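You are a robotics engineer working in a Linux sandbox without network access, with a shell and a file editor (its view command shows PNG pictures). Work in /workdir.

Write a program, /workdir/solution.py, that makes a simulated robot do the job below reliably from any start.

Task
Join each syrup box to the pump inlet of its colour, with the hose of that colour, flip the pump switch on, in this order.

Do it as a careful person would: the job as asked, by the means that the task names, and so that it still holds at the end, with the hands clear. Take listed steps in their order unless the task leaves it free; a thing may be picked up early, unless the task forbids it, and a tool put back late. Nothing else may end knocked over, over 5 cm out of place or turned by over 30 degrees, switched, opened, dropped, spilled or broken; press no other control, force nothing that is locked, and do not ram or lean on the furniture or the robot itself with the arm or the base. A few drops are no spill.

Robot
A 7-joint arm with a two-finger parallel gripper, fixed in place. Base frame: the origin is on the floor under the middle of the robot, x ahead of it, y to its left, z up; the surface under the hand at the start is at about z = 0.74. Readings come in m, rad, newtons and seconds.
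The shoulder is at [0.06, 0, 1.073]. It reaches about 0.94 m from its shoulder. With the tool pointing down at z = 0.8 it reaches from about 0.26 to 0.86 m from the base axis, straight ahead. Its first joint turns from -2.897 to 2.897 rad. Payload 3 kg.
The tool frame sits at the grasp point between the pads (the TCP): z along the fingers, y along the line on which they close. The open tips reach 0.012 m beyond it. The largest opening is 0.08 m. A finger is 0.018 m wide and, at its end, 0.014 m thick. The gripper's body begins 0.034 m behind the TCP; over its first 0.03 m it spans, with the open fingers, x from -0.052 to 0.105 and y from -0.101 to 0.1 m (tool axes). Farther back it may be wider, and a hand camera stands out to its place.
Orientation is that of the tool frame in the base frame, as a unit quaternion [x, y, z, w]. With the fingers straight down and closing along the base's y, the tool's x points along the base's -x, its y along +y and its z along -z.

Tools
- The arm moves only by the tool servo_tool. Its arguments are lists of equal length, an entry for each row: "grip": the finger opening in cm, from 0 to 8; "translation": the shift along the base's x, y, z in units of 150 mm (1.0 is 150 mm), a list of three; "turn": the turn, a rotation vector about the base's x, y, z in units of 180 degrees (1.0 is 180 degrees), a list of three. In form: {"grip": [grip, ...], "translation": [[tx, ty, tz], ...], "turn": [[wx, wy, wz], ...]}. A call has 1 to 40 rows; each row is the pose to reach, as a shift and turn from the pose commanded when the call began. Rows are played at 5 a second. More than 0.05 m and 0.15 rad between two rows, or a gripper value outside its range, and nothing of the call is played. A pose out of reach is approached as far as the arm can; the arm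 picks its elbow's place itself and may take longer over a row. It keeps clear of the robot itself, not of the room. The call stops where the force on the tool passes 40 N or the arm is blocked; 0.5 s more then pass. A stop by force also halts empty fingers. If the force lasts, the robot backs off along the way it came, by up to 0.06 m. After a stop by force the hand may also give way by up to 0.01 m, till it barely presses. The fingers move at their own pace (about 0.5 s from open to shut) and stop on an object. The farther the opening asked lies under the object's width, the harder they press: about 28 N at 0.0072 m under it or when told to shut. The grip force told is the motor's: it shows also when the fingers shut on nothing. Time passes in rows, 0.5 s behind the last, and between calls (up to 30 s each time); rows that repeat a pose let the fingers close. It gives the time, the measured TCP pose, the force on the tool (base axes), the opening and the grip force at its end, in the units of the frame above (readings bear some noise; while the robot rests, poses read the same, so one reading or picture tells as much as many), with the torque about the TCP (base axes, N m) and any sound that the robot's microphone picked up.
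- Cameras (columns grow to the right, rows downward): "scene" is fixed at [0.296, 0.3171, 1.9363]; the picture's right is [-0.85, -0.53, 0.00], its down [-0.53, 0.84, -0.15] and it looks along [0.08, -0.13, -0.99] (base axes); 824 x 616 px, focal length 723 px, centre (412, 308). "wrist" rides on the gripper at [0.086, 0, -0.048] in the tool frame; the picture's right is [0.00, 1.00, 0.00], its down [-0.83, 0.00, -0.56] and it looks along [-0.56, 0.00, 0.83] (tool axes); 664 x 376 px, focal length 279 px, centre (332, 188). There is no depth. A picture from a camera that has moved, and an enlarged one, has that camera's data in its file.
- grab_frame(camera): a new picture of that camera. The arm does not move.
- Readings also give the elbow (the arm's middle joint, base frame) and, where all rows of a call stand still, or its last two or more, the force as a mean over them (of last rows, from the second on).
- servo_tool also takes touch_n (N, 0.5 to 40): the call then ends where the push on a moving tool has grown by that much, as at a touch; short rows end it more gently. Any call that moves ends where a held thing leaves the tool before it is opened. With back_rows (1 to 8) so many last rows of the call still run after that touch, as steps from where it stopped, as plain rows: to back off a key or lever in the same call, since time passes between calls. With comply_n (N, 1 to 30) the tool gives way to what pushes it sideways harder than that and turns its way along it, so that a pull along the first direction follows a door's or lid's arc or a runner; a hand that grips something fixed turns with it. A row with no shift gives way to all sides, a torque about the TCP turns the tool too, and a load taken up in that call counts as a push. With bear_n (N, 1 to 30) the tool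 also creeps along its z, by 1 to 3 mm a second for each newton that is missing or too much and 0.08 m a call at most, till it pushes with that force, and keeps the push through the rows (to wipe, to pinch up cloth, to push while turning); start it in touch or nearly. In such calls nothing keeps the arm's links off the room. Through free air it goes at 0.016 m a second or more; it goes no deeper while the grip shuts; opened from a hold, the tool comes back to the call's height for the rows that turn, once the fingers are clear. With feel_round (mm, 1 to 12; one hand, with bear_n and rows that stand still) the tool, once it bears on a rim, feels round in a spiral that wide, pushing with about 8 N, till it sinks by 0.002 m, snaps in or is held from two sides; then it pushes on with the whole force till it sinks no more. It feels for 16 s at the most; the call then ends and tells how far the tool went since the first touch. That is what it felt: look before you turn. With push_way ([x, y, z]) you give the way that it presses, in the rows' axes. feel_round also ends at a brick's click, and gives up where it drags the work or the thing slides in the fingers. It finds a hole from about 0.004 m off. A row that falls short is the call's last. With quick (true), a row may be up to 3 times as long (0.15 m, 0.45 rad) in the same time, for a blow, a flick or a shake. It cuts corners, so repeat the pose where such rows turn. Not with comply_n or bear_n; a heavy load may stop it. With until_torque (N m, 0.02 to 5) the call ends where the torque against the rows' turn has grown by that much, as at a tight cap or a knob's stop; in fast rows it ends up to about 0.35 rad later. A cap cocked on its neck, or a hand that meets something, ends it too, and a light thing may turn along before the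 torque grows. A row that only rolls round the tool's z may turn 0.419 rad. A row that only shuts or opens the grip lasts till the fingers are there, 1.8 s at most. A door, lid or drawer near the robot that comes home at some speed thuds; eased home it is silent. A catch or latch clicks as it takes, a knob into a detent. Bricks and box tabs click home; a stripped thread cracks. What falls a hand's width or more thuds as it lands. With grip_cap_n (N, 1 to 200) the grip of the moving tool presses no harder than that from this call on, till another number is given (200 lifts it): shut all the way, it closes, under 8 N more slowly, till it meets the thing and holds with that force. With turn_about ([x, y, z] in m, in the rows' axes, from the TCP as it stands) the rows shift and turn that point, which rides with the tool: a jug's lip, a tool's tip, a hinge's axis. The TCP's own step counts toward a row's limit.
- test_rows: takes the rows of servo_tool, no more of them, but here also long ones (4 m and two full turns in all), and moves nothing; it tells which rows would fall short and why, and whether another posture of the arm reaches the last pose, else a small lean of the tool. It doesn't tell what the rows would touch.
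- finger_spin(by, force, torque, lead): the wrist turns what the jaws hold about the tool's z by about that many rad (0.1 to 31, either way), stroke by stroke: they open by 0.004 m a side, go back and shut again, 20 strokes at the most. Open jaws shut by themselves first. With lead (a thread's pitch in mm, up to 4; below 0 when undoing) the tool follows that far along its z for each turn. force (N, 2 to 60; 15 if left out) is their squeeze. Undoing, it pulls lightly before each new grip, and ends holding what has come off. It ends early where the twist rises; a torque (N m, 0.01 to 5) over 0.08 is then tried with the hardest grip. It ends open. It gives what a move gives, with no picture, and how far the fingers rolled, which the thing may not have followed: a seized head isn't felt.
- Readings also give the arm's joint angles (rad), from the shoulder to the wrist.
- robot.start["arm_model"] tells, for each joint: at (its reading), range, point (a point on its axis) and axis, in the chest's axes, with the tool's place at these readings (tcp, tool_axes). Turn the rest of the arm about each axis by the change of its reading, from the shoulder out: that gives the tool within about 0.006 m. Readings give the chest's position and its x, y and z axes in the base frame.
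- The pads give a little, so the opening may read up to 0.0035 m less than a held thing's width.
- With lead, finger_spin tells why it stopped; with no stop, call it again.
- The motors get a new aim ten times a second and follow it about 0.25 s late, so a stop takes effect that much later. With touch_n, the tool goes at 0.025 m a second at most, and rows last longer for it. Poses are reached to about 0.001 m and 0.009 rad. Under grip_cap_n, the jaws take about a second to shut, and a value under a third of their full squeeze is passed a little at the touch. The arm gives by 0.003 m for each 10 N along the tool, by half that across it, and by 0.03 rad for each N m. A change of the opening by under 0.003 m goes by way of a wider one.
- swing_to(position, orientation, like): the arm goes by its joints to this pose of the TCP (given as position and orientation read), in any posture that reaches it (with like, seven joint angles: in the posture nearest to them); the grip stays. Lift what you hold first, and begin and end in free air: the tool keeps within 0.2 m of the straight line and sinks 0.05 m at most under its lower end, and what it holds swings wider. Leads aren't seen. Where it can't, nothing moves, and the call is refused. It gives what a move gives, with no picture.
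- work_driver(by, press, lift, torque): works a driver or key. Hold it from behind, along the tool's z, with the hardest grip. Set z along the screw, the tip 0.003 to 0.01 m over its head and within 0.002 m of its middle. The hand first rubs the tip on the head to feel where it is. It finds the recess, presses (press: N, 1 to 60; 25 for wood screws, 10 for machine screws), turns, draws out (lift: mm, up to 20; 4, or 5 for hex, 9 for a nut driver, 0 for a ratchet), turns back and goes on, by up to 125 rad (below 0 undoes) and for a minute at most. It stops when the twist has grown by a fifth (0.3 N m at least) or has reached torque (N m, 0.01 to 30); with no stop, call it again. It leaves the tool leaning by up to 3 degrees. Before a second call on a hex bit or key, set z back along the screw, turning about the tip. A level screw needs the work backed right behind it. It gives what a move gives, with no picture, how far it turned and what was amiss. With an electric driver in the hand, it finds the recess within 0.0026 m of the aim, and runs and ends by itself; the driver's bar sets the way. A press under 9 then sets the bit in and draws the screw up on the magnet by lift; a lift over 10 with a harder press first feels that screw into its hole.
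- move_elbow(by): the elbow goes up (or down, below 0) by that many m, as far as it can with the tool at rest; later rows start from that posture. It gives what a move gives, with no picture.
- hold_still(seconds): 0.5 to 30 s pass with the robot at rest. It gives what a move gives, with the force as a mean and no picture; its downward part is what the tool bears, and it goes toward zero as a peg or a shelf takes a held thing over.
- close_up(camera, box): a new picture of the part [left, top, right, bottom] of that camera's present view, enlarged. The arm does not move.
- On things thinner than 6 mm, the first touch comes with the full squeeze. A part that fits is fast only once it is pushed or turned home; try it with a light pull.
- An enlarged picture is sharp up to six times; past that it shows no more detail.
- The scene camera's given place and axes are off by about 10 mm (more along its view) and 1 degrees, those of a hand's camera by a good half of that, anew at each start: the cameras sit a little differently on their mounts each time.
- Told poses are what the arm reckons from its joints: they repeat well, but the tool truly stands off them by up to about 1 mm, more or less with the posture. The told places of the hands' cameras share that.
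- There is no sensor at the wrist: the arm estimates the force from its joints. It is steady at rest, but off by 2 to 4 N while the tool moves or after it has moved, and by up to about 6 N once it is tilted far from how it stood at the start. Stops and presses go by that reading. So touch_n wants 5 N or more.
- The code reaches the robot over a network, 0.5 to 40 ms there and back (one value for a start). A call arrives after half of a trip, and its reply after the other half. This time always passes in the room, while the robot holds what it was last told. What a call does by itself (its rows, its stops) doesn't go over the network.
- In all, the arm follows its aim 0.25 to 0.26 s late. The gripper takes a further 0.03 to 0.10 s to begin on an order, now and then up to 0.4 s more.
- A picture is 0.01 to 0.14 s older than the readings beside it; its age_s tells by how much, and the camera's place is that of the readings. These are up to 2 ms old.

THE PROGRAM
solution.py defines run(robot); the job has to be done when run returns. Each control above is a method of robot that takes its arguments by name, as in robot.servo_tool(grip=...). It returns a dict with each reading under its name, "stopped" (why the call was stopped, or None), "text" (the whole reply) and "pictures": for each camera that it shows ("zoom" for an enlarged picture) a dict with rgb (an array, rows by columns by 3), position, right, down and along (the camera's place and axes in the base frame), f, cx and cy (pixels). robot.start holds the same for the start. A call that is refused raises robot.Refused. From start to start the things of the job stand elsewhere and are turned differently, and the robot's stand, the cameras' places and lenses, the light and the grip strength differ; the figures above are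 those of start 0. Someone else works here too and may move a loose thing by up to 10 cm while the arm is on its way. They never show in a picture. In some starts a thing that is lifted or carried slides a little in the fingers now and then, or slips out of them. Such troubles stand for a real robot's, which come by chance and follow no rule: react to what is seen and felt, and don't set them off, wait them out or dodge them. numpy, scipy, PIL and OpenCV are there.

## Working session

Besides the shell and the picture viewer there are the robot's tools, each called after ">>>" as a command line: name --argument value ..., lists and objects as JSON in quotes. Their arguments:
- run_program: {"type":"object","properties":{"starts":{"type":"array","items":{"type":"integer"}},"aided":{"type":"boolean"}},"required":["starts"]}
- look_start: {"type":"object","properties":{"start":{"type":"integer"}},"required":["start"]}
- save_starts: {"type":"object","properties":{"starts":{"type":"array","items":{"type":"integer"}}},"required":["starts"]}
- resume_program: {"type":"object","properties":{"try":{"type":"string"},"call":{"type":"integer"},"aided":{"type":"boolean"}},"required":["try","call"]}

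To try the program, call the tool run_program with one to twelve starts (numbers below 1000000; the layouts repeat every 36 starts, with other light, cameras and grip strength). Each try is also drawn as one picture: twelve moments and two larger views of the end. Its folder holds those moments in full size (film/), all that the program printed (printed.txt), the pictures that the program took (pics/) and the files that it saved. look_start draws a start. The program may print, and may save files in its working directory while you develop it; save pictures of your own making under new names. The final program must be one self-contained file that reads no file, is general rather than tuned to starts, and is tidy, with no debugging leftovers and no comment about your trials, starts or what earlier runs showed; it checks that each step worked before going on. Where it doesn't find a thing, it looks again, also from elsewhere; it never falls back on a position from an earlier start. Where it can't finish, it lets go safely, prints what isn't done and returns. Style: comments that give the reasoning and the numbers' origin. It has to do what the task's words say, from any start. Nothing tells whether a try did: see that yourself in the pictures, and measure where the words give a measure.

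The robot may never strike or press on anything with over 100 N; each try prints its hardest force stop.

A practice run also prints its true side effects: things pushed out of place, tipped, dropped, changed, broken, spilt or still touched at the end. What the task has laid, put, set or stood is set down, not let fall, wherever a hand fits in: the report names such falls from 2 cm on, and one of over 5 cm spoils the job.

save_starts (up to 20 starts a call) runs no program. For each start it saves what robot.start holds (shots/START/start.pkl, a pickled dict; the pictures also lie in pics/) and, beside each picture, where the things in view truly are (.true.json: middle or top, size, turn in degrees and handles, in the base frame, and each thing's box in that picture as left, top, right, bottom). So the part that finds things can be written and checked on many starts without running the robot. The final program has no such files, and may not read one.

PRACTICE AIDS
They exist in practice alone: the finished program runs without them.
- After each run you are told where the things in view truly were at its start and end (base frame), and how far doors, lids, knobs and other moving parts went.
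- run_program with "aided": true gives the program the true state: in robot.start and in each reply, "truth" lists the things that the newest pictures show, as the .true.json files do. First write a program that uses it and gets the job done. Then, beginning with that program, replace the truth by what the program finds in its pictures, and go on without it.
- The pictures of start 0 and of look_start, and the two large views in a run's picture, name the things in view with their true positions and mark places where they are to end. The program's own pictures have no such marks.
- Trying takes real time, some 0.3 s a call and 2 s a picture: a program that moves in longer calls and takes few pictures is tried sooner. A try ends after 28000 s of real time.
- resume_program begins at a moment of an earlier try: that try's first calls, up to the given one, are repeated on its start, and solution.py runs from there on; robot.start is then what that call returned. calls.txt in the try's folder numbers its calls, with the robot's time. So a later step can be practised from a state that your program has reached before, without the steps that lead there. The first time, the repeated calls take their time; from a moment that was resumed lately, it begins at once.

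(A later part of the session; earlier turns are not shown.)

```bash
cd /workdir; cat runs/008_start0/printed.txt | cut -c1-230
```

```text
rel [0.001, 0, 0] -> [0.4943, 0.0502, 0.7968] F [-4.5, 0.1, -0.3] T [0.04, 0.25, 0.3] w 0.015 t 25.2  {}
rel [0.001, 0, 0] -> [0.4943, 0.0502, 0.7968] F [-6.8, -0.2, 0.2] T [0.07, 0.3, 0.29] w 0.015 t 26.2  {}
rel [0.001, 0, 0] -> [0.4944, 0.0501, 0.7969] F [-10.5, 1.3, 0.4] T [0.09, 0.35, 0.32] w 0.015 t 27.1  {}
rel [0.001, 0, 0] -> [0.4944, 0.0501, 0.7969] F [-12.4, 0.9, 0.7] T [0.06, 0.39, 0.3] w 0.015 t 28.0  {}
rel [0.001, 0, 0] -> [0.4944, 0.05, 0.7969] F [-13.9, 2.5, 0.8] T [0.07, 0.38, 0.32] w 0.015 t 29.0  {}
rel [0.001, 0, 0] -> [0.4945, 0.05, 0.7969] F [-15.5, 1.5, 1.0] T [0.08, 0.44, 0.3] w 0.015 t 29.9  {}
rel [0.001, 0, 0] -> [0.4947, 0.0499, 0.7968] F [-18.4, 1.4, 0.5] T [0.2, 0.51, 0.31] w 0.015 t 30.8  {}
rel [0.001, 0, 0] -> [0.4952, 0.0496, 0.7965] F [-19.9, 0.7, 0.4] T [0.16, 0.4, 0.28] w 0.015 t 31.8  {}
rel [0.001, 0, 0] -> [0.4956, 0.0496, 0.7962] F [-19.8, 0.7, 0.4] T [0.15, 0.42, 0.31] w 0.015 t 32.7  {}
rel [0.001, 0, 0] -> [0.4974, 0.05, 0.7961] F [-18.5, 1.3, -2.1] T [-0.04, 0.34, 0.2] w 0.015 t 33.6  {}
rel [0.001, 0, 0] -> [0.499, 0.0497, 0.7959] F [-18.0, 2.1, -1.6] T [-0.01, 0.39, 0.31] w 0.015 t 34.5  {'heard': 'snap'}
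rel [0.001, 0, 0] -> [0.4994, 0.0497, 0.7956] F [-21.1, 2.7, -1.7] T [-0.02, 0.36, 0.31] w 0.015 t 35.5  {}
rel [0.001, 0, 0] -> [0.4995, 0.0498, 0.7955] F [-21.9, 2.5, -1.4] T [-0.01, 0.34, 0.3] w 0.015 t 36.4  {}
rel [0.001, 0, 0] -> [0.4999, 0.0499, 0.795] F [-23.1, 1.2, -1.0] T [-0.04, 0.43, 0.28] w 0.015 t 37.3  {}
rel [0.001, 0, 0] -> [0.5017, 0.049, 0.7944] F [-19.8, 0.7, -4.3] T [-0.1, 0.5, 0.24] w 0.015 t 38.3  {}
rel [0.001, 0, 0] -> [0.5017, 0.049, 0.7944] F [-23.7, 1.1, -2.5] T [-0.08, 0.48, 0.27] w 0.015 t 39.2  {}
rel [0.001, 0, 0] -> [0.5019, 0.0491, 0.7943] F [-25.4, 0.5, -2.5] T [-0.07, 0.52, 0.28] w 0.015 t 40.1  {}
rel [0.001, 0, 0] -> [0.5026, 0.0491, 0.7943] F [-26.0, 2.2, -3.0] T [0.0, 0.52, 0.27] w 0.015 t 41.1  {}
rel [0.001, 0, 0] -> [0.5038, 0.0491, 0.7944] F [-25.7, 1.4, -3.9] T [0.03, 0.64, 0.26] w 0.015 t 42.0  {}
rel [0.001, 0, 0] -> [0.5053, 0.0491, 0.7946] F [-26.1, 1.1, -2.8] T [0.05, 0.56, 0.3] w 0.015 t 42.9  {}
22.597949624759224
go [0.5053 0.0491 0.7946] -> [0.5052, 0.049, 0.7943] F [-2.9, 1.4, -3.4] T [0.01, 0.48, 0.24] w 0.015 28.6 t 43.9 stop  {}
rel [-0.001, 0, 0] -> [0.5051, 0.0491, 0.7942] F [0.9, -0.6, -0.2] T [-0.02, 0.41, 0.2] w 0.015 t 44.8  {}
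rel [-0.001, 0, 0] -> [0.5051, 0.049, 0.7941] F [3.6, 0.8, 0.3] T [-0.04, 0.38, 0.21] w 0.015 t 45.7  {}
rel [-0.001, 0, 0] -> [0.5051, 0.0491, 0.7941] F [8.1, -0.1, -2.8] T [-0.05, 0.37, 0.19] w 0.015 t 46.6  {}
rel [-0.001, 0, 0] -> [0.5044, 0.0491, 0.7937] F [9.8, -0.7, -3.4] T [-0.01, 0.29, 0.21] w 0.015 t 47.6  {}
rel [-0.001, 0, 0] -> [0.5034, 0.049, 0.7938] F [10.5, -0.4, -3.3] T [0.02, 0.33, 0.19] w 0.015 t 48.5  {}
rel [-0.001, 0, 0] -> [0.5028, 0.0492, 0.7938] F [10.8, -0.2, -2.9] T [0.04, 0.34, 0.18] w 0.015 t 49.4  {}
rel [-0.001, 0, 0] -> [0.5016, 0.0494, 0.7937] F [11.3, -0.1, -2.5] T [0.08, 0.37, 0.19] w 0.015 t 50.4  {}
rel [-0.001, 0, 0] -> [0.4978, 0.0492, 0.794] F [5.1, 1.2, -1.3] T [0.02, 0.43, 0.18] w 0.015 t 51.3  {}
rel [-0.001, 0, 0] -> [0.4973, 0.0492, 0.7939] F [5.1, 0.2, 0.3] T [-0.02, 0.4, 0.15] w 0.015 t 52.2  {}
rel [-0.001, 0, 0] -> [0.4951, 0.0491, 0.7942] F [2.8, 0.9, -2.7] T [0.01, 0.41, 0.23] w 0.015 t 53.2  {'heard': 'pop'}
rel [-0.001, 0, 0] -> [0.4951, 0.0491, 0.7942] F [2.1, 0.9, -2.9] T [0.01, 0.42, 0.23] w 0.015 t 54.1  {}
rel [-0.001, 0, 0] -> [0.4936, 0.0491, 0.7941] F [3.2, -0.3, -0.8] T [0.07, 0.41, 0.27] w 0.015 t 55.0  {}
rel [-0.001, 0, 0] -> [0.493, 0.0487, 0.7939] F [2.7, -0.6, -0.4] T [0.08, 0.41, 0.29] w 0.015 t 56.0  {}
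rel [-0.001, 0, 0] -> [0.4917, 0.0489, 0.7948] F [2.1, -0.4, -0.3] T [0.02, 0.28, 0.32] w 0.015 t 56.9  {}
go [0.4717 0.0489 0.7948] -> [0.4717, 0.0489, 0.7949] F [1.5, -0.8, -0.5] T [0.09, 0.3, 0.16] w 0.015 28.2 t 57.8 stop  {}
go [ 0.46  -0.024  0.797] -> [0.4603, -0.0242, 0.7967] F [0.9, 0.2, 0.2] T [0.1, 0.25, 0.08] w 0.015 27.7 t 59.1 stop  {}
go [ 0.53  -0.024  0.797] -> [0.4902, -0.0243, 0.7965] F [-1.5, -0.5, 1.0] T [0.1, 0.39, 0.29] w 0.015 27.9 t 63.3 stop stopped in row 18: the force on the tool changed by as much as was ask {}
go [ 0.4902 -0.0243  0.7965] -> [0.5005, -0.0229, 0.7932] F [-1.5, 1.1, -1.2] T [-0.01, 0.14, 0.06] w 0.015 28.0 t 69.2 stop stopped in row 5: it sank and bears again, or is held from two sides;  {'the tool went since the first to
rel [0.001, 0, 0] -> [0.5005, -0.0229, 0.7931] F [-4.5, 1.8, 0.3] T [0.13, 0.28, 0.09] w 0.015 t 70.2  {}
rel [0.001, 0, 0] -> [0.5005, -0.0229, 0.7932] F [-6.7, 1.2, 0.7] T [0.12, 0.28, 0.1] w 0.015 t 71.1  {}
rel [0.001, 0, 0] -> [0.5005, -0.0229, 0.7931] F [-11.1, 2.4, 0.7] T [0.15, 0.2, 0.12] w 0.015 t 72.0  {}
rel [0.001, 0, 0] -> [0.5005, -0.0229, 0.7931] F [-11.0, 2.4, 0.5] T [0.17, 0.2, 0.12] w 0.015 t 73.0  {}
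rel [0.001, 0, 0] -> [0.5006, -0.0229, 0.7931] F [-15.1, 4.0, 0.4] T [0.17, 0.15, 0.16] w 0.015 t 73.9  {}
rel [0.001, 0, 0] -> [0.5007, -0.0229, 0.7931] F [-17.3, 3.1, -0.2] T [0.18, 0.08, 0.15] w 0.015 t 74.8  {}
rel [0.001, 0, 0] -> [0.5013, -0.0229, 0.7928] F [-21.2, 4.3, -0.9] T [0.13, -0.25, 0.1] w 0.015 t 75.7  {}
rel [0.001, 0, 0] -> [0.5016, -0.0229, 0.7927] F [-23.6, 6.0, -1.2] T [0.14, -0.41, 0.07] w 0.015 t 76.7  {}
rel [0.001, 0, 0] -> [0.5019, -0.0227, 0.7929] F [-26.7, 6.0, -2.1] T [0.16, -0.57, 0.08] w 0.015 t 77.6  {}
rel [0.001, 0, 0] -> [0.5021, -0.0229, 0.7928] F [-29.6, 8.2, -2.8] T [0.18, -0.71, 0.11] w 0.015 t 78.5  {}
rel [0.001, 0, 0] -> [0.5024, -0.0229, 0.7927] F [-32.8, 7.7, -3.9] T [0.19, -0.96, 0.14] w 0.015 t 79.5  {}
go [ 0.5024 -0.0229  0.7927] -> [0.502, -0.0229, 0.7929] F [-5.5, 2.3, -2.4] T [0.29, -0.36, 0.0] w 0.015 28.6 t 80.4 stop  {}
go [ 0.5024 -0.0229  0.7927] -> [0.502, -0.0229, 0.793] F [2.4, -0.3, -0.3] T [0.17, 0.47, 0.04] w 0.0239 0.1 t 82.2 stop  {}
go [ 0.482  -0.0229  0.833 ] -> [0.4821, -0.0225, 0.8326] F [1.9, -1.1, -0.4] T [0.13, 0.4, 0.21] w 0.0239 0.1 t 83.7 stop  {}
go [ 0.42 -0.11  0.86] -> [0.4191, -0.11, 0.8593] F [1.2, -0.8, -0.1] T [0.08, 0.29, 0.14] w 0.0239 0.0 t 84.9 stop  {}
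go [ 0.47  -0.11   0.797] -> [0.4698, -0.1096, 0.7972] F [0.8, -0.5, -0.5] T [0.11, 0.33, 0.21] w 0.015 0.1 t 86.4 stop  {}
go [ 0.53  -0.11   0.797] -> [0.4967, -0.1099, 0.7967] F [1.1, -1.1, 0.4] T [0.0, 0.31, 0.19] w 0.015 0.1 t 90.2 stop stopped in row 16: the force on the tool changed by as much as was ask {}
rel [0.002, 0, 0] -> [0.4971, -0.11, 0.7965] F [-5.1, -1.2, -1.5] T [0.04, -0.03, 0.2] w 0.015 t 91.3  {}
25.29367993589913
go [ 0.47  -0.11   0.797] -> [0.4708, -0.1098, 0.7973] F [2.6, 0.6, -0.2] T [0.01, 0.46, 0.15] w 0.015 0.1 t 92.5 stop  {}
go [ 0.53  -0.11   0.797] -> [0.503, -0.1102, 0.7966] F [1.0, -1.3, -0.2] T [0.24, 0.34, 0.28] w 0.015 0.0 t 96.9 stop stopped in row 20: the force on the tool changed by as much as was ask {}
rel [0.002, 0, 0] -> [0.5035, -0.1102, 0.797] F [-3.5, -0.6, -2.6] T [0.2, 0.08, 0.3] w 0.015 t 98.1  {}
30.490499838804805
go [ 0.47  -0.11   0.797] -> [0.4698, -0.1098, 0.7978] F [2.3, -0.5, -0.9] T [0.2, 0.4, 0.15] w 0.015 0.1 t 99.4 stop  {}
go [ 0.53  -0.11   0.797] -> [0.4921, -0.1097, 0.7978] F [0.2, -0.9, -0.1] T [0.07, 0.15, 0.22] w 0.015 0.0 t 102.7 stop stopped in row 14: the force on the tool changed by as much as was ask {}
rel [0.002, 0, 0] -> [0.4924, -0.1097, 0.7976] F [-6.0, 0.0, -2.0] T [0.05, -0.12, 0.25] w 0.015 t 103.8  {}
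20.14864445560423
go [ 0.44 -0.11  0.9 ] -> [0.4394, -0.1106, 0.9001] F [2.5, -0.7, -1.0] T [0.08, 0.44, 0.14] w 0.015 0.0 t 105.2 stop  {}
go [0.44 0.18 0.9 ] -> [0.4407, 0.1792, 0.8997] F [1.3, -0.4, 1.2] T [0.07, 0.37, 0.13] w 0.015 0.1 t 108.0 stop  {}
go [0.47  0.2   0.797] -> [0.4698, 0.1998, 0.797] F [1.7, -0.3, -1.3] T [0.1, 0.36, 0.15] w 0.015 0.1 t 110.3 stop  {}
go [0.53  0.2   0.797] -> [0.5116, 0.1999, 0.7968] F [-0.3, 0.3, 0.1] T [-0.09, 0.12, 0.07] w 0.015 0.1 t 115.6 stop stopped in row 24: the force on the tool changed by as much as was ask {}
rel [0.002, 0, 0] -> [0.5117, 0.2, 0.7968] F [-6.8, -0.2, 1.0] T [-0.08, 0.22, 0.15] w 0.0147 t 116.7  {}
go [0.44 0.18 0.85] -> [0.4405, 0.1803, 0.8497] F [1.7, -0.8, -1.1] T [0.14, 0.22, 0.28] w 0.015 0.0 t 117.8 stop  {}
go [0.42 0.15 0.79] -> [0.4201, 0.1499, 0.7898] F [2.1, -0.6, 0.2] T [0.17, 0.35, 0.19] w 0.015 0.0 t 119.2 stop  {}
go [0.42 0.15 0.74] -> [0.42, 0.1498, 0.7551] F [1.7, 0.7, 0.8] T [-0.01, 0.38, 0.26] w 0.015 0.1 t 123.8 stop stopped in row 20: the force on the tool changed by as much as was ask {}
rel [0, 0, -0.002] -> [0.42, 0.1497, 0.755] F [2.4, 1.1, 7.3] T [0.03, 0.41, 0.24] w 0.015 t 124.9  {}
29.90699764598453
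go [0.42 0.15 0.79] -> [0.4203, 0.1506, 0.7896] F [2.1, -1.1, -0.3] T [0.18, 0.34, 0.32] w 0.015 0.0 t 126.0 stop  {}
go [0.42 0.15 0.74] -> [0.4202, 0.1499, 0.7551] F [2.1, -0.2, 2.0] T [0.18, 0.56, 0.18] w 0.015 0.0 t 130.6 stop stopped in row 20: the force on the tool changed by as much as was ask {}
rel [0, 0, -0.002] -> [0.4203, 0.1499, 0.7551] F [3.3, 0.2, 7.9] T [0.17, 0.57, 0.19] w 0.015 t 131.7  {}
35.02239112316757
go [0.42 0.15 0.79] -> [0.4198, 0.1503, 0.7896] F [1.4, -0.6, -0.1] T [0.12, 0.23, 0.35] w 0.015 0.1 t 132.9 stop  {}
go [0.42 0.15 0.74] -> [0.4199, 0.1497, 0.7628] F [1.7, 0.2, 3.4] T [0.09, 0.75, 0.22] w 0.015 0.0 t 136.7 stop stopped in row 17: the force on the tool changed by as much as was ask {}
rel [0, 0, -0.002] -> [0.4203, 0.1496, 0.7619] F [3.5, 1.1, 5.9] T [0.18, 0.97, 0.16] w 0.015 t 137.9  {}
39.00710009318752
go [0.44 0.18 0.85] -> [0.4403, 0.1805, 0.8499] F [1.5, -0.2, -0.9] T [0.15, 0.21, 0.12] w 0.015 0.0 t 139.0 stop  {}
```

```bash
cd /workdir; cat > col.py <<'E'
from xlib import *
import json,collections,colorsys
D=collections.defaultdict(list)
for s in range(36):
    d=pickle.load(open(f'shots/{s}/start.pkl','rb'))
    for cam in ('scene','wrist'):
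        P=d['pictures'][cam]; im=P['rgb'].astype(float)
        T=[t for t in json.load(open(f'shots/{s}/pics/000_{cam}.true.json'))['things'] if 'plug' in t['name'] and 'box' in t]
        if len(T)<3: continue
        px=[]
        for t in T:
            l,tp,r,b=t['box']; px.append(im[max(0,tp-15):b+15,max(0,l-15):r+15].reshape(-1,3))
        W=np.median(np.vstack(px),0)
        D['white'+cam].append(W)
        for t in T:
            l,tp,r,b=t['box']
            if r-l<10 or b-tp<8: continue
            u,v=(l+r)//2,(tp+b)//2
            c=np.median(im[v-2:v+2,u-2:u+2].reshape(-1,3),0)/W
            h,sa,va=colorsys.rgb_to_hsv(*c)
            D[t['name'].split()[0]+cam].append([(h*360+60)%360-60,sa,va,*c])
for k in sorted(D):
    a=np.array(D[k]); print(k,len(a)); print(np.round(np.percentile(a,[3,10,50,90,97],axis=0),2).T.tolist())
E
python3 col.py
```

```text
bluescene 71
[[217.97, 218.14, 219.1, 220.24, 221.14], [0.59, 0.66, 0.7, 0.73, 0.74], [0.92, 0.96, 1.04, 1.17, 1.2], [0.26, 0.27, 0.31, 0.39, 0.49], [0.49, 0.52, 0.56, 0.66, 0.72], [0.92, 0.96, 1.04, 1.17, 1.2]]
bluewrist 49
[[217.84, 218.48, 219.36, 220.42, 221.0], [0.62, 0.65, 0.7, 0.73, 0.74], [0.88, 0.94, 1.06, 1.17, 1.21], [0.27, 0.28, 0.32, 0.37, 0.4], [0.5, 0.52, 0.57, 0.64, 0.68], [0.88, 0.94, 1.06, 1.17, 1.21]]
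brownscene 69
[[10.27, 12.51, 16.68, 18.85, 19.66], [0.25, 0.27, 0.42, 0.48, 0.5], [0.5, 0.53, 0.58, 0.67, 0.71], [0.5, 0.53, 0.58, 0.67, 0.71], [0.34, 0.36, 0.41, 0.52, 0.56], [0.27, 0.28, 0.34, 0.47, 0.52]]
brownwrist 40
[[10.37, 12.3, 17.77, 19.13, 19.48], [0.22, 0.32, 0.46, 0.51, 0.52], [0.5, 0.51, 0.56, 0.65, 0.69], [0.5, 0.51, 0.56, 0.65, 0.69], [0.33, 0.34, 0.38, 0.48, 0.55], [0.25, 0.26, 0.29, 0.43, 0.53]]
greenscene 69
[[111.69, 112.38, 114.76, 116.86, 117.35], [0.46, 0.5, 0.59, 0.63, 0.63], [0.65, 0.74, 0.82, 0.9, 0.92], [0.31, 0.34, 0.39, 0.45, 0.47], [0.65, 0.74, 0.82, 0.9, 0.92], [0.26, 0.29, 0.35, 0.42, 0.44]]
greenwrist 53
[[106.94, 112.66, 114.13, 116.05, 116.71], [0.36, 0.5, 0.6, 0.63, 0.64], [0.62, 0.73, 0.83, 0.93, 0.95], [0.34, 0.35, 0.38, 0.45, 0.48], [0.62, 0.73, 0.83, 0.93, 0.95], [0.28, 0.29, 0.34, 0.42, 0.44]]
orangescene 66
[[22.44, 24.31, 26.42, 27.19, 28.04], [0.7, 0.77, 0.83, 0.87, 0.89], [1.0, 1.04, 1.16, 1.24, 1.27], [1.0, 1.04, 1.16, 1.24, 1.27], [0.52, 0.56, 0.63, 0.68, 0.71], [0.12, 0.15, 0.2, 0.27, 0.36]]
orangewrist 59
[[24.97, 25.09, 26.35, 27.65, 28.42], [0.71, 0.77, 0.83, 0.86, 0.87], [1.03, 1.07, 1.2, 1.31, 1.35], [1.03, 1.07, 1.2, 1.31, 1.35], [0.53, 0.57, 0.64, 0.72, 0.76], [0.14, 0.16, 0.2, 0.28, 0.33]]
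redscene 69
[[-4.78, -3.97, -3.26, -2.71, -2.36], [0.57, 0.63, 0.72, 0.75, 0.76], [0.91, 1.0, 1.06, 1.16, 1.2], [0.91, 1.0, 1.06, 1.16, 1.2], [0.23, 0.25, 0.29, 0.42, 0.5], [0.27, 0.29, 0.34, 0.46, 0.54]]
redwrist 44
[[-9.51, -4.16, -3.28, -2.49, -2.36], [0.52, 0.63, 0.72, 0.76, 0.77], [0.94, 0.98, 1.06, 1.16, 1.2], [0.94, 0.98, 1.06, 1.16, 1.2], [0.25, 0.26, 0.3, 0.36, 0.49], [0.28, 0.3, 0.34, 0.41, 0.57]]
whitescene 36
[[156.2, 163.0, 170.0, 191.5, 213.05], [151.0, 152.0, 161.0, 177.0, 186.85], [131.05, 132.5, 143.0, 163.5, 169.9]]
whitewrist 34
[[143.82, 149.3, 166.0, 193.5, 200.14], [133.93, 136.3, 157.0, 175.4, 187.17], [118.96, 123.0, 143.5, 161.0, 170.16]]
yellowscene 2
[[52.8, 52.88, 53.34, 53.8, 53.88], [0.8, 0.81, 0.84, 0.87, 0.87], [1.16, 1.17, 1.2, 1.24, 1.24], [1.16, 1.17, 1.2, 1.24, 1.24], [1.06, 1.06, 1.09, 1.12, 1.13], [0.15, 0.16, 0.2, 0.24, 0.25]]
yellowwrist 2
[[50.23, 50.52, 52.19, 53.86, 54.16], [0.76, 0.76, 0.78, 0.79, 0.79], [1.18, 1.18, 1.19, 1.2, 1.2], [1.18, 1.18, 1.19, 1.2, 1.2], [1.05, 1.05, 1.07, 1.09, 1.09], [0.25, 0.25, 0.27, 0.28, 0.29]]
```

```bash
cd /workdir; mkdir -p src; cat > src/a_base.py <<'E'
import cv2
import numpy as np
from scipy.optimize import least_squares
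from scipy.spatial.transform import Rotation

TABLE = 0.74
BOX_TOP, BOX_DEPTH, BOX_HALF, LABEL_DEPTH = 0.89, 0.20, 0.043, 0.05
PUMP_TOP, PUMP_HALF = 0.84, 0.125
PORT_Z = 0.785
BOX_SLOTS = (-0.352, -0.262, -0.172, 0.172, 0.262, 0.352)
INLET_SLOTS = (-0.10, -0.06, -0.02, 0.02, 0.06, 0.10)
INLET_RING, BOX_RING = 0.0155, 0.0175
UP = np.array([0.0, 0.0, 1.0])

# name: (hue range in degrees, saturation range, brightness range relative to the table)
PAINTS = {
    "red": ((-14, 7), (0.50, 1.0), (0.35, 9.0)),
    "brown": ((7, 23), (0.27, 0.68), (0.20, 0.80)),
    "orange": ((17, 35), (0.68, 1.0), (0.55, 9.0)),
    "yellow": ((42, 64), (0.55, 1.0), (0.45, 9.0)),
    "green": ((90, 140), (0.35, 1.0), (0.20, 9.0)),
    "blue": ((205, 235), (0.45, 1.0), (0.35, 9.0)),
}
CARDBOARD = ((24, 42), (0.25, 0.66), (0.60, 1.5))


def heading(angle):
    return np.array([np.cos(angle), np.sin(angle), 0.0])


def turn(axis, angle):
    return Rotation.from_rotvec(np.asarray(axis, float) * angle).as_matrix()


def wrap(angle):
    return (angle + np.pi) % (2 * np.pi) - np.pi


def grid(*axes):
    return np.stack(np.meshgrid(*axes, indexing="ij"), -1).reshape(-1, len(axes))


class Frame:
    def __init__(self, origin, yaw):
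        self.origin, self.yaw = np.array([origin[0], origin[1], 0.0]), yaw
        self.axes = turn(UP, yaw)

    def world(self, local):
        return np.asarray(local, float) @ self.axes.T + self.origin

    def local(self, world):
        return (np.asarray(world, float) - self.origin) @ self.axes


class View:
    def __init__(self, picture, white=None, mount=None):
        self.rgb = picture["rgb"]
        self.told_origin = np.array(picture["position"], float)
        self.told_axes = np.array([picture[k] for k in ("right", "down", "along")], float).T
        self.f, self.centre = picture["f"], np.array([picture["cx"], picture["cy"]], float)
        self.size = np.array(self.rgb.shape[1::-1])
        self.remount(np.zeros(6) if mount is None else mount)
        self.balance(self.guess_white() if white is None else white)

    def remount(self, mount):
        self.origin = self.told_origin + self.told_axes @ mount[:3]
        self.axes = self.told_axes @ Rotation.from_rotvec(mount[3:]).as_matrix()

    def guess_white(self):
        pixels = self.rgb[::4, ::4].reshape(-1, 3).astype(float)
        pale = pixels[pixels.min(1) >= np.percentile(pixels.min(1), 75)]
        return np.median(pale, 0)

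    def balance(self, white):
        self.white = white
        self.image = cv2.GaussianBlur(self.rgb.astype(np.float32), (0, 0), 0.6) / np.float32(white)
        self.hsv = cv2.cvtColor(self.image, cv2.COLOR_RGB2HSV)
        self.hsv[..., 0] = (self.hsv[..., 0] + 60) % 360 - 60

    def mask(self, paint):
        low, high = np.array(paint, float).T
        return cv2.inRange(self.hsv, low, high).astype(np.float32) / 255

    def project(self, points):
        local = (np.asarray(points, float) - self.origin) @ self.axes
        return self.centre + self.f * local[..., :2] / np.maximum(local[..., 2:], 1e-6)

    def rays(self, pixels):
        flat = (np.asarray(pixels, float) - self.centre) / self.f
        return flat @ self.axes[:, :2].T + self.axes[:, 2]

    def on_plane(self, pixels, point, normal):
        rays = self.rays(pixels)
        return self.origin + rays * (((point - self.origin) @ normal) / (rays @ normal))[..., None]

    def sample(self, image, points, outside=0.0):
        # Pixel k covers k to k + 1, so its middle is at k + 0.5.
        pixels = np.clip(self.project(points) - 0.5, -1e4, 1e4).astype(np.float32)
        shape = pixels.shape[:-1]
        pixels = pixels.reshape(-1, shape[-1], 2)
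        values = cv2.remap(image, pixels[..., 0], pixels[..., 1], cv2.INTER_LINEAR,
                           borderValue=(outside,) * 4)
        return values.reshape(shape + image.shape[2:])
E
cat > src/b_row.py <<'E'


def find_row(views):
    step, reach = 0.01, 1.3
    line = np.arange(-reach, reach, step)
    plane = grid(line, line, [0.0]).reshape(len(line), len(line), 3)
    maps = np.zeros((3, len(line), len(line)), np.float32)
    for view in views:
        card = view.mask(CARDBOARD)
        label = np.max([view.mask(paint) for paint in PAINTS.values()], 0)
        dark = ((view.hsv[..., 2] < 0.6) & (view.hsv[..., 1] < 0.3)).astype(np.float32)
        for k, (mask, z) in enumerate(((card, BOX_TOP), (label, BOX_TOP), (dark, PUMP_TOP))):
            maps[k] = np.maximum(maps[k], view.sample(cv2.blur(mask, (5, 5)), plane + z * UP))
    patch = np.arange(-45, 46) * step
    patch = grid(patch, patch, [0.0]).reshape(91, 91, 3)
    best = (-np.inf, None)
    for yaw in np.radians(np.arange(-180, 180, 2)):
        u, v, _ = np.moveaxis(Frame((0, 0), yaw).local(patch), -1, 0)
        boxes = (abs(v) > PUMP_HALF) & (abs(v) < BOX_SLOTS[-1] + BOX_HALF)
        card = boxes & (u > LABEL_DEPTH) & (u < BOX_DEPTH)
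        label = boxes & (u > 0) & (u < LABEL_DEPTH)
        pump = (abs(v) < PUMP_HALF) & (u > 0) & (u < 0.16)
        share = [m / m.sum() for m in (card, label, pump)]
        kernels = (share[0] - 0.5 * share[1] - share[2], share[1] - share[0], 0.5 * share[2])
        score = sum(cv2.filter2D(m, -1, k.astype(np.float32), borderType=cv2.BORDER_CONSTANT)
                    for m, k in zip(maps, kernels))
        # The ports face the robot and lie within its reach.
        ahead = plane @ heading(yaw)
        score[(ahead < 0.3) | (np.linalg.norm(plane, axis=-1) > 1.0)] = -np.inf
        at = np.unravel_index(score.argmax(), score.shape)
        if score[at] > best[0]:
            best = (score[at], Frame(plane[at], yaw))
    return best
E
cat > t_row.py <<'E'
import pickle,json,time
exec(open('src/a_base.py').read()+open('src/b_row.py').read())
rows={}
for s in range(36):
    d=pickle.load(open(f'shots/{s}/start.pkl','rb'))
    V=[View(d['pictures'][c]) for c in ('scene','wrist')]
    o=[]
    t0=time.time()
    for vs in (V,V[:1],V[1:]):
        sc,F=find_row(vs); l=F.origin@F.axes
        o.append('%.2f yaw %4.0f u %.3f v %6.3f'%(sc,np.degrees(F.yaw),l[0],l[1]))
        rows.setdefault(s,(F.origin,F.yaw))
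    print(s,' | '.join(o),'%.1f'%(time.time()-t0))
pickle.dump(rows,open('rows.pkl','wb'))
E
python3 t_row.py
```

```text
0 1.99 yaw    0 u 0.520 v  0.150 | 1.81 yaw    0 u 0.520 v  0.140 | 1.54 yaw    0 u 0.530 v  0.150 8.8
1 1.93 yaw   44 u 0.550 v  0.094 | 1.85 yaw   44 u 0.550 v  0.094 | 1.49 yaw   46 u 0.567 v  0.089 8.9
2 1.90 yaw   44 u 0.550 v  0.109 | 1.59 yaw   46 u 0.553 v  0.089 | 1.73 yaw   46 u 0.560 v  0.096 9.5
3 1.99 yaw    0 u 0.490 v  0.300 | 1.81 yaw    0 u 0.490 v  0.300 | 1.25 yaw    0 u 0.520 v  0.300 9.8
4 1.95 yaw   48 u 0.611 v -0.230 | 1.67 yaw   46 u 0.626 v -0.202 | 1.48 yaw   46 u 0.619 v -0.209 9.5
5 1.92 yaw   44 u 0.570 v  0.173 | 1.79 yaw   46 u 0.582 v  0.145 | 1.66 yaw   42 u 0.557 v  0.185 9.7
6 1.81 yaw    0 u 0.570 v  0.200 | 1.63 yaw    0 u 0.560 v  0.200 | 1.70 yaw    0 u 0.570 v  0.190 9.9
7 1.90 yaw    0 u 0.630 v  0.250 | 1.91 yaw    0 u 0.630 v  0.250 | 1.16 yaw    0 u 0.610 v  0.260 9.2
8 1.91 yaw   44 u 0.741 v  0.105 | 1.87 yaw   44 u 0.734 v  0.098 | 0.88 yaw   44 u 0.741 v  0.105 7.5
9 1.91 yaw   48 u 0.629 v  0.109 | 1.80 yaw   46 u 0.639 v  0.116 | 1.26 yaw   46 u 0.618 v  0.152 8.7
10 2.19 yaw    0 u 0.520 v  0.190 | 2.02 yaw    0 u 0.520 v  0.180 | 1.66 yaw    0 u 0.520 v  0.210 8.5
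11 1.82 yaw   48 u 0.556 v  0.070 | 1.24 yaw   44 u 0.535 v  0.122 | 1.27 yaw   44 u 0.564 v  0.109 8.2
12 2.02 yaw    0 u 0.600 v  0.160 | 1.92 yaw    0 u 0.600 v  0.170 | 1.55 yaw    0 u 0.630 v  0.150 8.9
13 2.13 yaw    0 u 0.660 v  0.160 | 2.01 yaw    0 u 0.660 v  0.170 | 1.61 yaw    0 u 0.670 v  0.150 7.9
14 1.83 yaw   44 u 0.604 v  0.223 | 1.35 yaw   44 u 0.604 v  0.223 | 1.05 yaw   40 u 0.615 v  0.267 9.6
15 1.94 yaw    0 u 0.520 v  0.200 | 1.31 yaw    0 u 0.540 v  0.190 | 1.83 yaw    0 u 0.510 v  0.210 8.8
16 1.97 yaw    0 u 0.570 v  0.250 | 1.81 yaw    0 u 0.580 v  0.260 | 1.80 yaw    0 u 0.570 v  0.250 10.1
17 1.94 yaw  -44 u 0.575 v  0.138 | 1.85 yaw  -44 u 0.575 v  0.138 | 1.54 yaw  -46 u 0.570 v  0.158 9.2
18 2.24 yaw    0 u 0.520 v  0.240 | 1.95 yaw    0 u 0.520 v  0.240 | 1.68 yaw    0 u 0.530 v  0.250 9.5
19 2.16 yaw    0 u 0.570 v  0.110 | 1.82 yaw    0 u 0.570 v  0.110 | 1.82 yaw    0 u 0.570 v  0.100 9.4
20 1.96 yaw   46 u 0.576 v  0.153 | 1.77 yaw   46 u 0.576 v  0.153 | 1.43 yaw   46 u 0.582 v  0.131 9.0
21 2.05 yaw    0 u 0.620 v  0.130 | 2.01 yaw    0 u 0.630 v  0.130 | 1.72 yaw    0 u 0.610 v  0.140 8.5
22 1.98 yaw   44 u 0.635 v  0.096 | 1.93 yaw   44 u 0.642 v  0.103 | 0.89 yaw   46 u 0.617 v  0.081 8.7
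23 1.80 yaw  -42 u 0.519 v  0.171 | 1.41 yaw  -44 u 0.498 v  0.189 | 1.62 yaw  -44 u 0.520 v  0.196 9.5
24 1.97 yaw    0 u 0.670 v  0.140 | 1.83 yaw    0 u 0.670 v  0.140 | 1.49 yaw    0 u 0.660 v  0.140 8.6
25 2.01 yaw    0 u 0.660 v  0.160 | 1.83 yaw    0 u 0.660 v  0.160 | 1.85 yaw    0 u 0.680 v  0.140 9.3
26 2.14 yaw    0 u 0.670 v  0.110 | 1.89 yaw    0 u 0.660 v  0.110 | 1.94 yaw    0 u 0.670 v  0.100 9.4
27 1.93 yaw  -44 u 0.611 v  0.145 | 1.85 yaw  -44 u 0.611 v  0.145 | 0.67 yaw  -46 u 0.612 v  0.159 9.2
28 1.87 yaw    0 u 0.620 v  0.200 | 1.78 yaw    0 u 0.630 v  0.200 | 1.55 yaw   -4 u 0.584 v  0.251 8.1
29 2.17 yaw    0 u 0.520 v  0.160 | 2.02 yaw    0 u 0.520 v  0.160 | 1.85 yaw    0 u 0.530 v  0.160 8.3
30 1.96 yaw  -44 u 0.546 v  0.082 | 1.88 yaw  -44 u 0.546 v  0.082 | 1.11 yaw  -46 u 0.557 v  0.116 9.0
31 2.05 yaw   44 u 0.669 v  0.160 | 1.86 yaw   44 u 0.676 v  0.153 | 1.37 yaw   46 u 0.667 v  0.130 8.0
32 1.80 yaw    0 u 0.580 v  0.110 | 1.19 yaw    0 u 0.590 v  0.120 | 1.38 yaw    0 u 0.570 v  0.100 8.6
33 1.75 yaw    0 u 0.490 v  0.260 | 1.58 yaw    0 u 0.490 v  0.260 | 1.27 yaw    0 u 0.520 v  0.250 8.2
34 1.93 yaw  -44 u 0.549 v  0.252 | 1.83 yaw  -44 u 0.549 v  0.252 | 1.13 yaw  -46 u 0.526 v  0.271 8.7
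35 1.94 yaw    0 u 0.570 v  0.190 | 1.84 yaw    0 u 0.590 v  0.180 | 1.68 yaw    0 u 0.570 v  0.200 8.8
```

```bash
cd /workdir; cat > src/c_arm.py <<'E'


def attitude(yaw, tilt, roll=0.0):
    return turn(UP, yaw) @ turn((1, 0, 0), roll) @ turn((0, -1, 0), tilt) @ np.diag([-1.0, 1.0, -1.0])


def pose_at(position, yaw, tilt, roll=0.0):
    return np.array([*position, yaw, tilt, roll], float)


def pose_of(reply):
    position = np.array(reply["position"], float)
    axes = Rotation.from_quat(reply["orientation"]).as_matrix() @ np.diag([-1.0, 1.0, -1.0])
    yaw, roll, pitch = Rotation.from_matrix(axes).as_euler("ZXY")
    return pose_at(position, yaw, -pitch, roll)


def unwound(pose):
    pose = pose.copy()
    middle = np.arctan2(pose[1], pose[0] - SHOULDER[0]) + np.radians(45)
    pose[3] = middle + wrap(pose[3] - middle)
    return pose


SHOULDER = np.array([0.06, 0.0, 1.073])


class Arm:
    def __init__(self, robot):
        self.robot, self.reply = robot, robot.start
        self.aim = pose_of(robot.start)
        self.grip = min(robot.start["gripper_width"], 0.08)
        self.sounds = []

    @property
    def pose(self):
        return pose_of(self.reply)

    def rows(self, start, poses):
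        back = attitude(*start[3:]).T
        return dict(grip=[100 * self.grip] * len(poses),
                    translation=[((p[:3] - start[:3]) / 0.15).tolist() for p in poses],
                    turn=[(Rotation.from_matrix(attitude(*p[3:]) @ back).as_rotvec() / np.pi).tolist()
                          for p in poses])

    def note(self, reply):
        self.reply = reply
        if reply.get("heard"):
            self.sounds.append(str(reply["heard"]))
        DBG.arm(self)

    def play(self, poses, **options):
        for k in range(0, len(poses), 20):
            part = poses[k:k + 20]
            self.note(self.robot.servo_tool(**self.rows(self.aim, part), **options))
            if self.reply["stopped"]:
                self.aim = self.pose
                return False
            self.aim = part[-1]
        return True

    @staticmethod
    def path(start, goals, speed):
        poses, start = [], unwound(start)
        for goal in map(unwound, goals):
            change = goal - start
            count = max(np.linalg.norm(change[:3]) / (speed / 5), abs(change[3:]).sum() / 0.14, 1)
            poses += [start + change * f for f in np.linspace(0, 1, int(np.ceil(count)) + 1)[1:]]
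            start = goal
        return poses

    def move(self, *goals, speed=0.22, grip=None, **options):
        if grip is not None:
            self.grip = grip
        poses = self.path(self.aim, goals, speed)
        return self.play(poses + poses[-1:], **options)

    def set_grip(self, opening):
        self.grip = opening
        self.play([self.aim])
E
cat > src/dbg.py <<'E'


import pickle as _pk
class DBG:
    n = 0
    verbose = True
    calls = 0
    @staticmethod
    def arm(a):
        l = a.reply
        if DBG.verbose:
            p = pose_of(l)
            print('  t%.0f' % l['t'], np.round(p[:3], 4).tolist(), np.round(np.degrees(p[3:]), 1).tolist(), 'F', l['wrist_force'], 'w', l['gripper_width'], 'q', np.round(l['joint angles'], 1).tolist(), (l['stopped'] or '')[:75], l.get('heard', ''))
    @staticmethod
    def save(name, obj):
        _pk.dump(obj, open('d%03d_%s.pkl' % (DBG.n, name), 'wb')); DBG.n += 1
E
cat > e5.py <<'E'
def run(robot):
    arm=Arm(robot)
    sc,row=find_row([View(robot.start['pictures'][c]) for c in ('scene','wrist')])
    def at(u,v,z,yaw,tilt): return pose_at(row.world([u,v,z]),row.yaw+np.radians(yaw),np.radians(tilt))
    def shot(name,zoom=None):
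        P=robot.grab_frame(camera='wrist')['pictures']['wrist']; DBG.save(name,(P,arm.pose,row.origin,row.yaw))
        if zoom is not None:
            V=View(P); q=V.project(row.world([[0,-.15,.785],[0,.15,.785],[0,0,.75],[0,0,.82]]))
            lo=np.clip(q.min(0),0,V.size); hi=np.clip(q.max(0),0,V.size)
            Z=robot.close_up(camera='wrist',box=[int(a) for a in (*lo,*hi)])['pictures']['zoom']; DBG.save(name+'z',(Z,arm.pose,row.origin,row.yaw))
    arm.move(at(-0.08,0,1.15,0,-15),grip=0.08); shot('over')
    arm.move(at(-0.14,0.24,0.99,0,-15)); shot('left')
    arm.move(at(-0.14,-0.24,0.99,0,-15)); shot('right')
    for i,c in enumerate([(-0.12,-0.1,0.95,40,5),(-0.12,0.1,0.95,-40,5),(-0.07,0,0.97,0,-15),(-0.11,0,0.88,0,10),(-0.09,0,0.84,0,28)]):
        arm.move(at(*c)); shot('cal%d'%i,1)
    for v in (0.26,-0.26):
        arm.move(at(-0.12,0,0.95,0,10),at(-0.12,v,0.95,0,10)); shot('boxes')
E
cat src/a_base.py src/b_row.py src/c_arm.py src/dbg.py e5.py > solution.py
```

```text
(no output)
```

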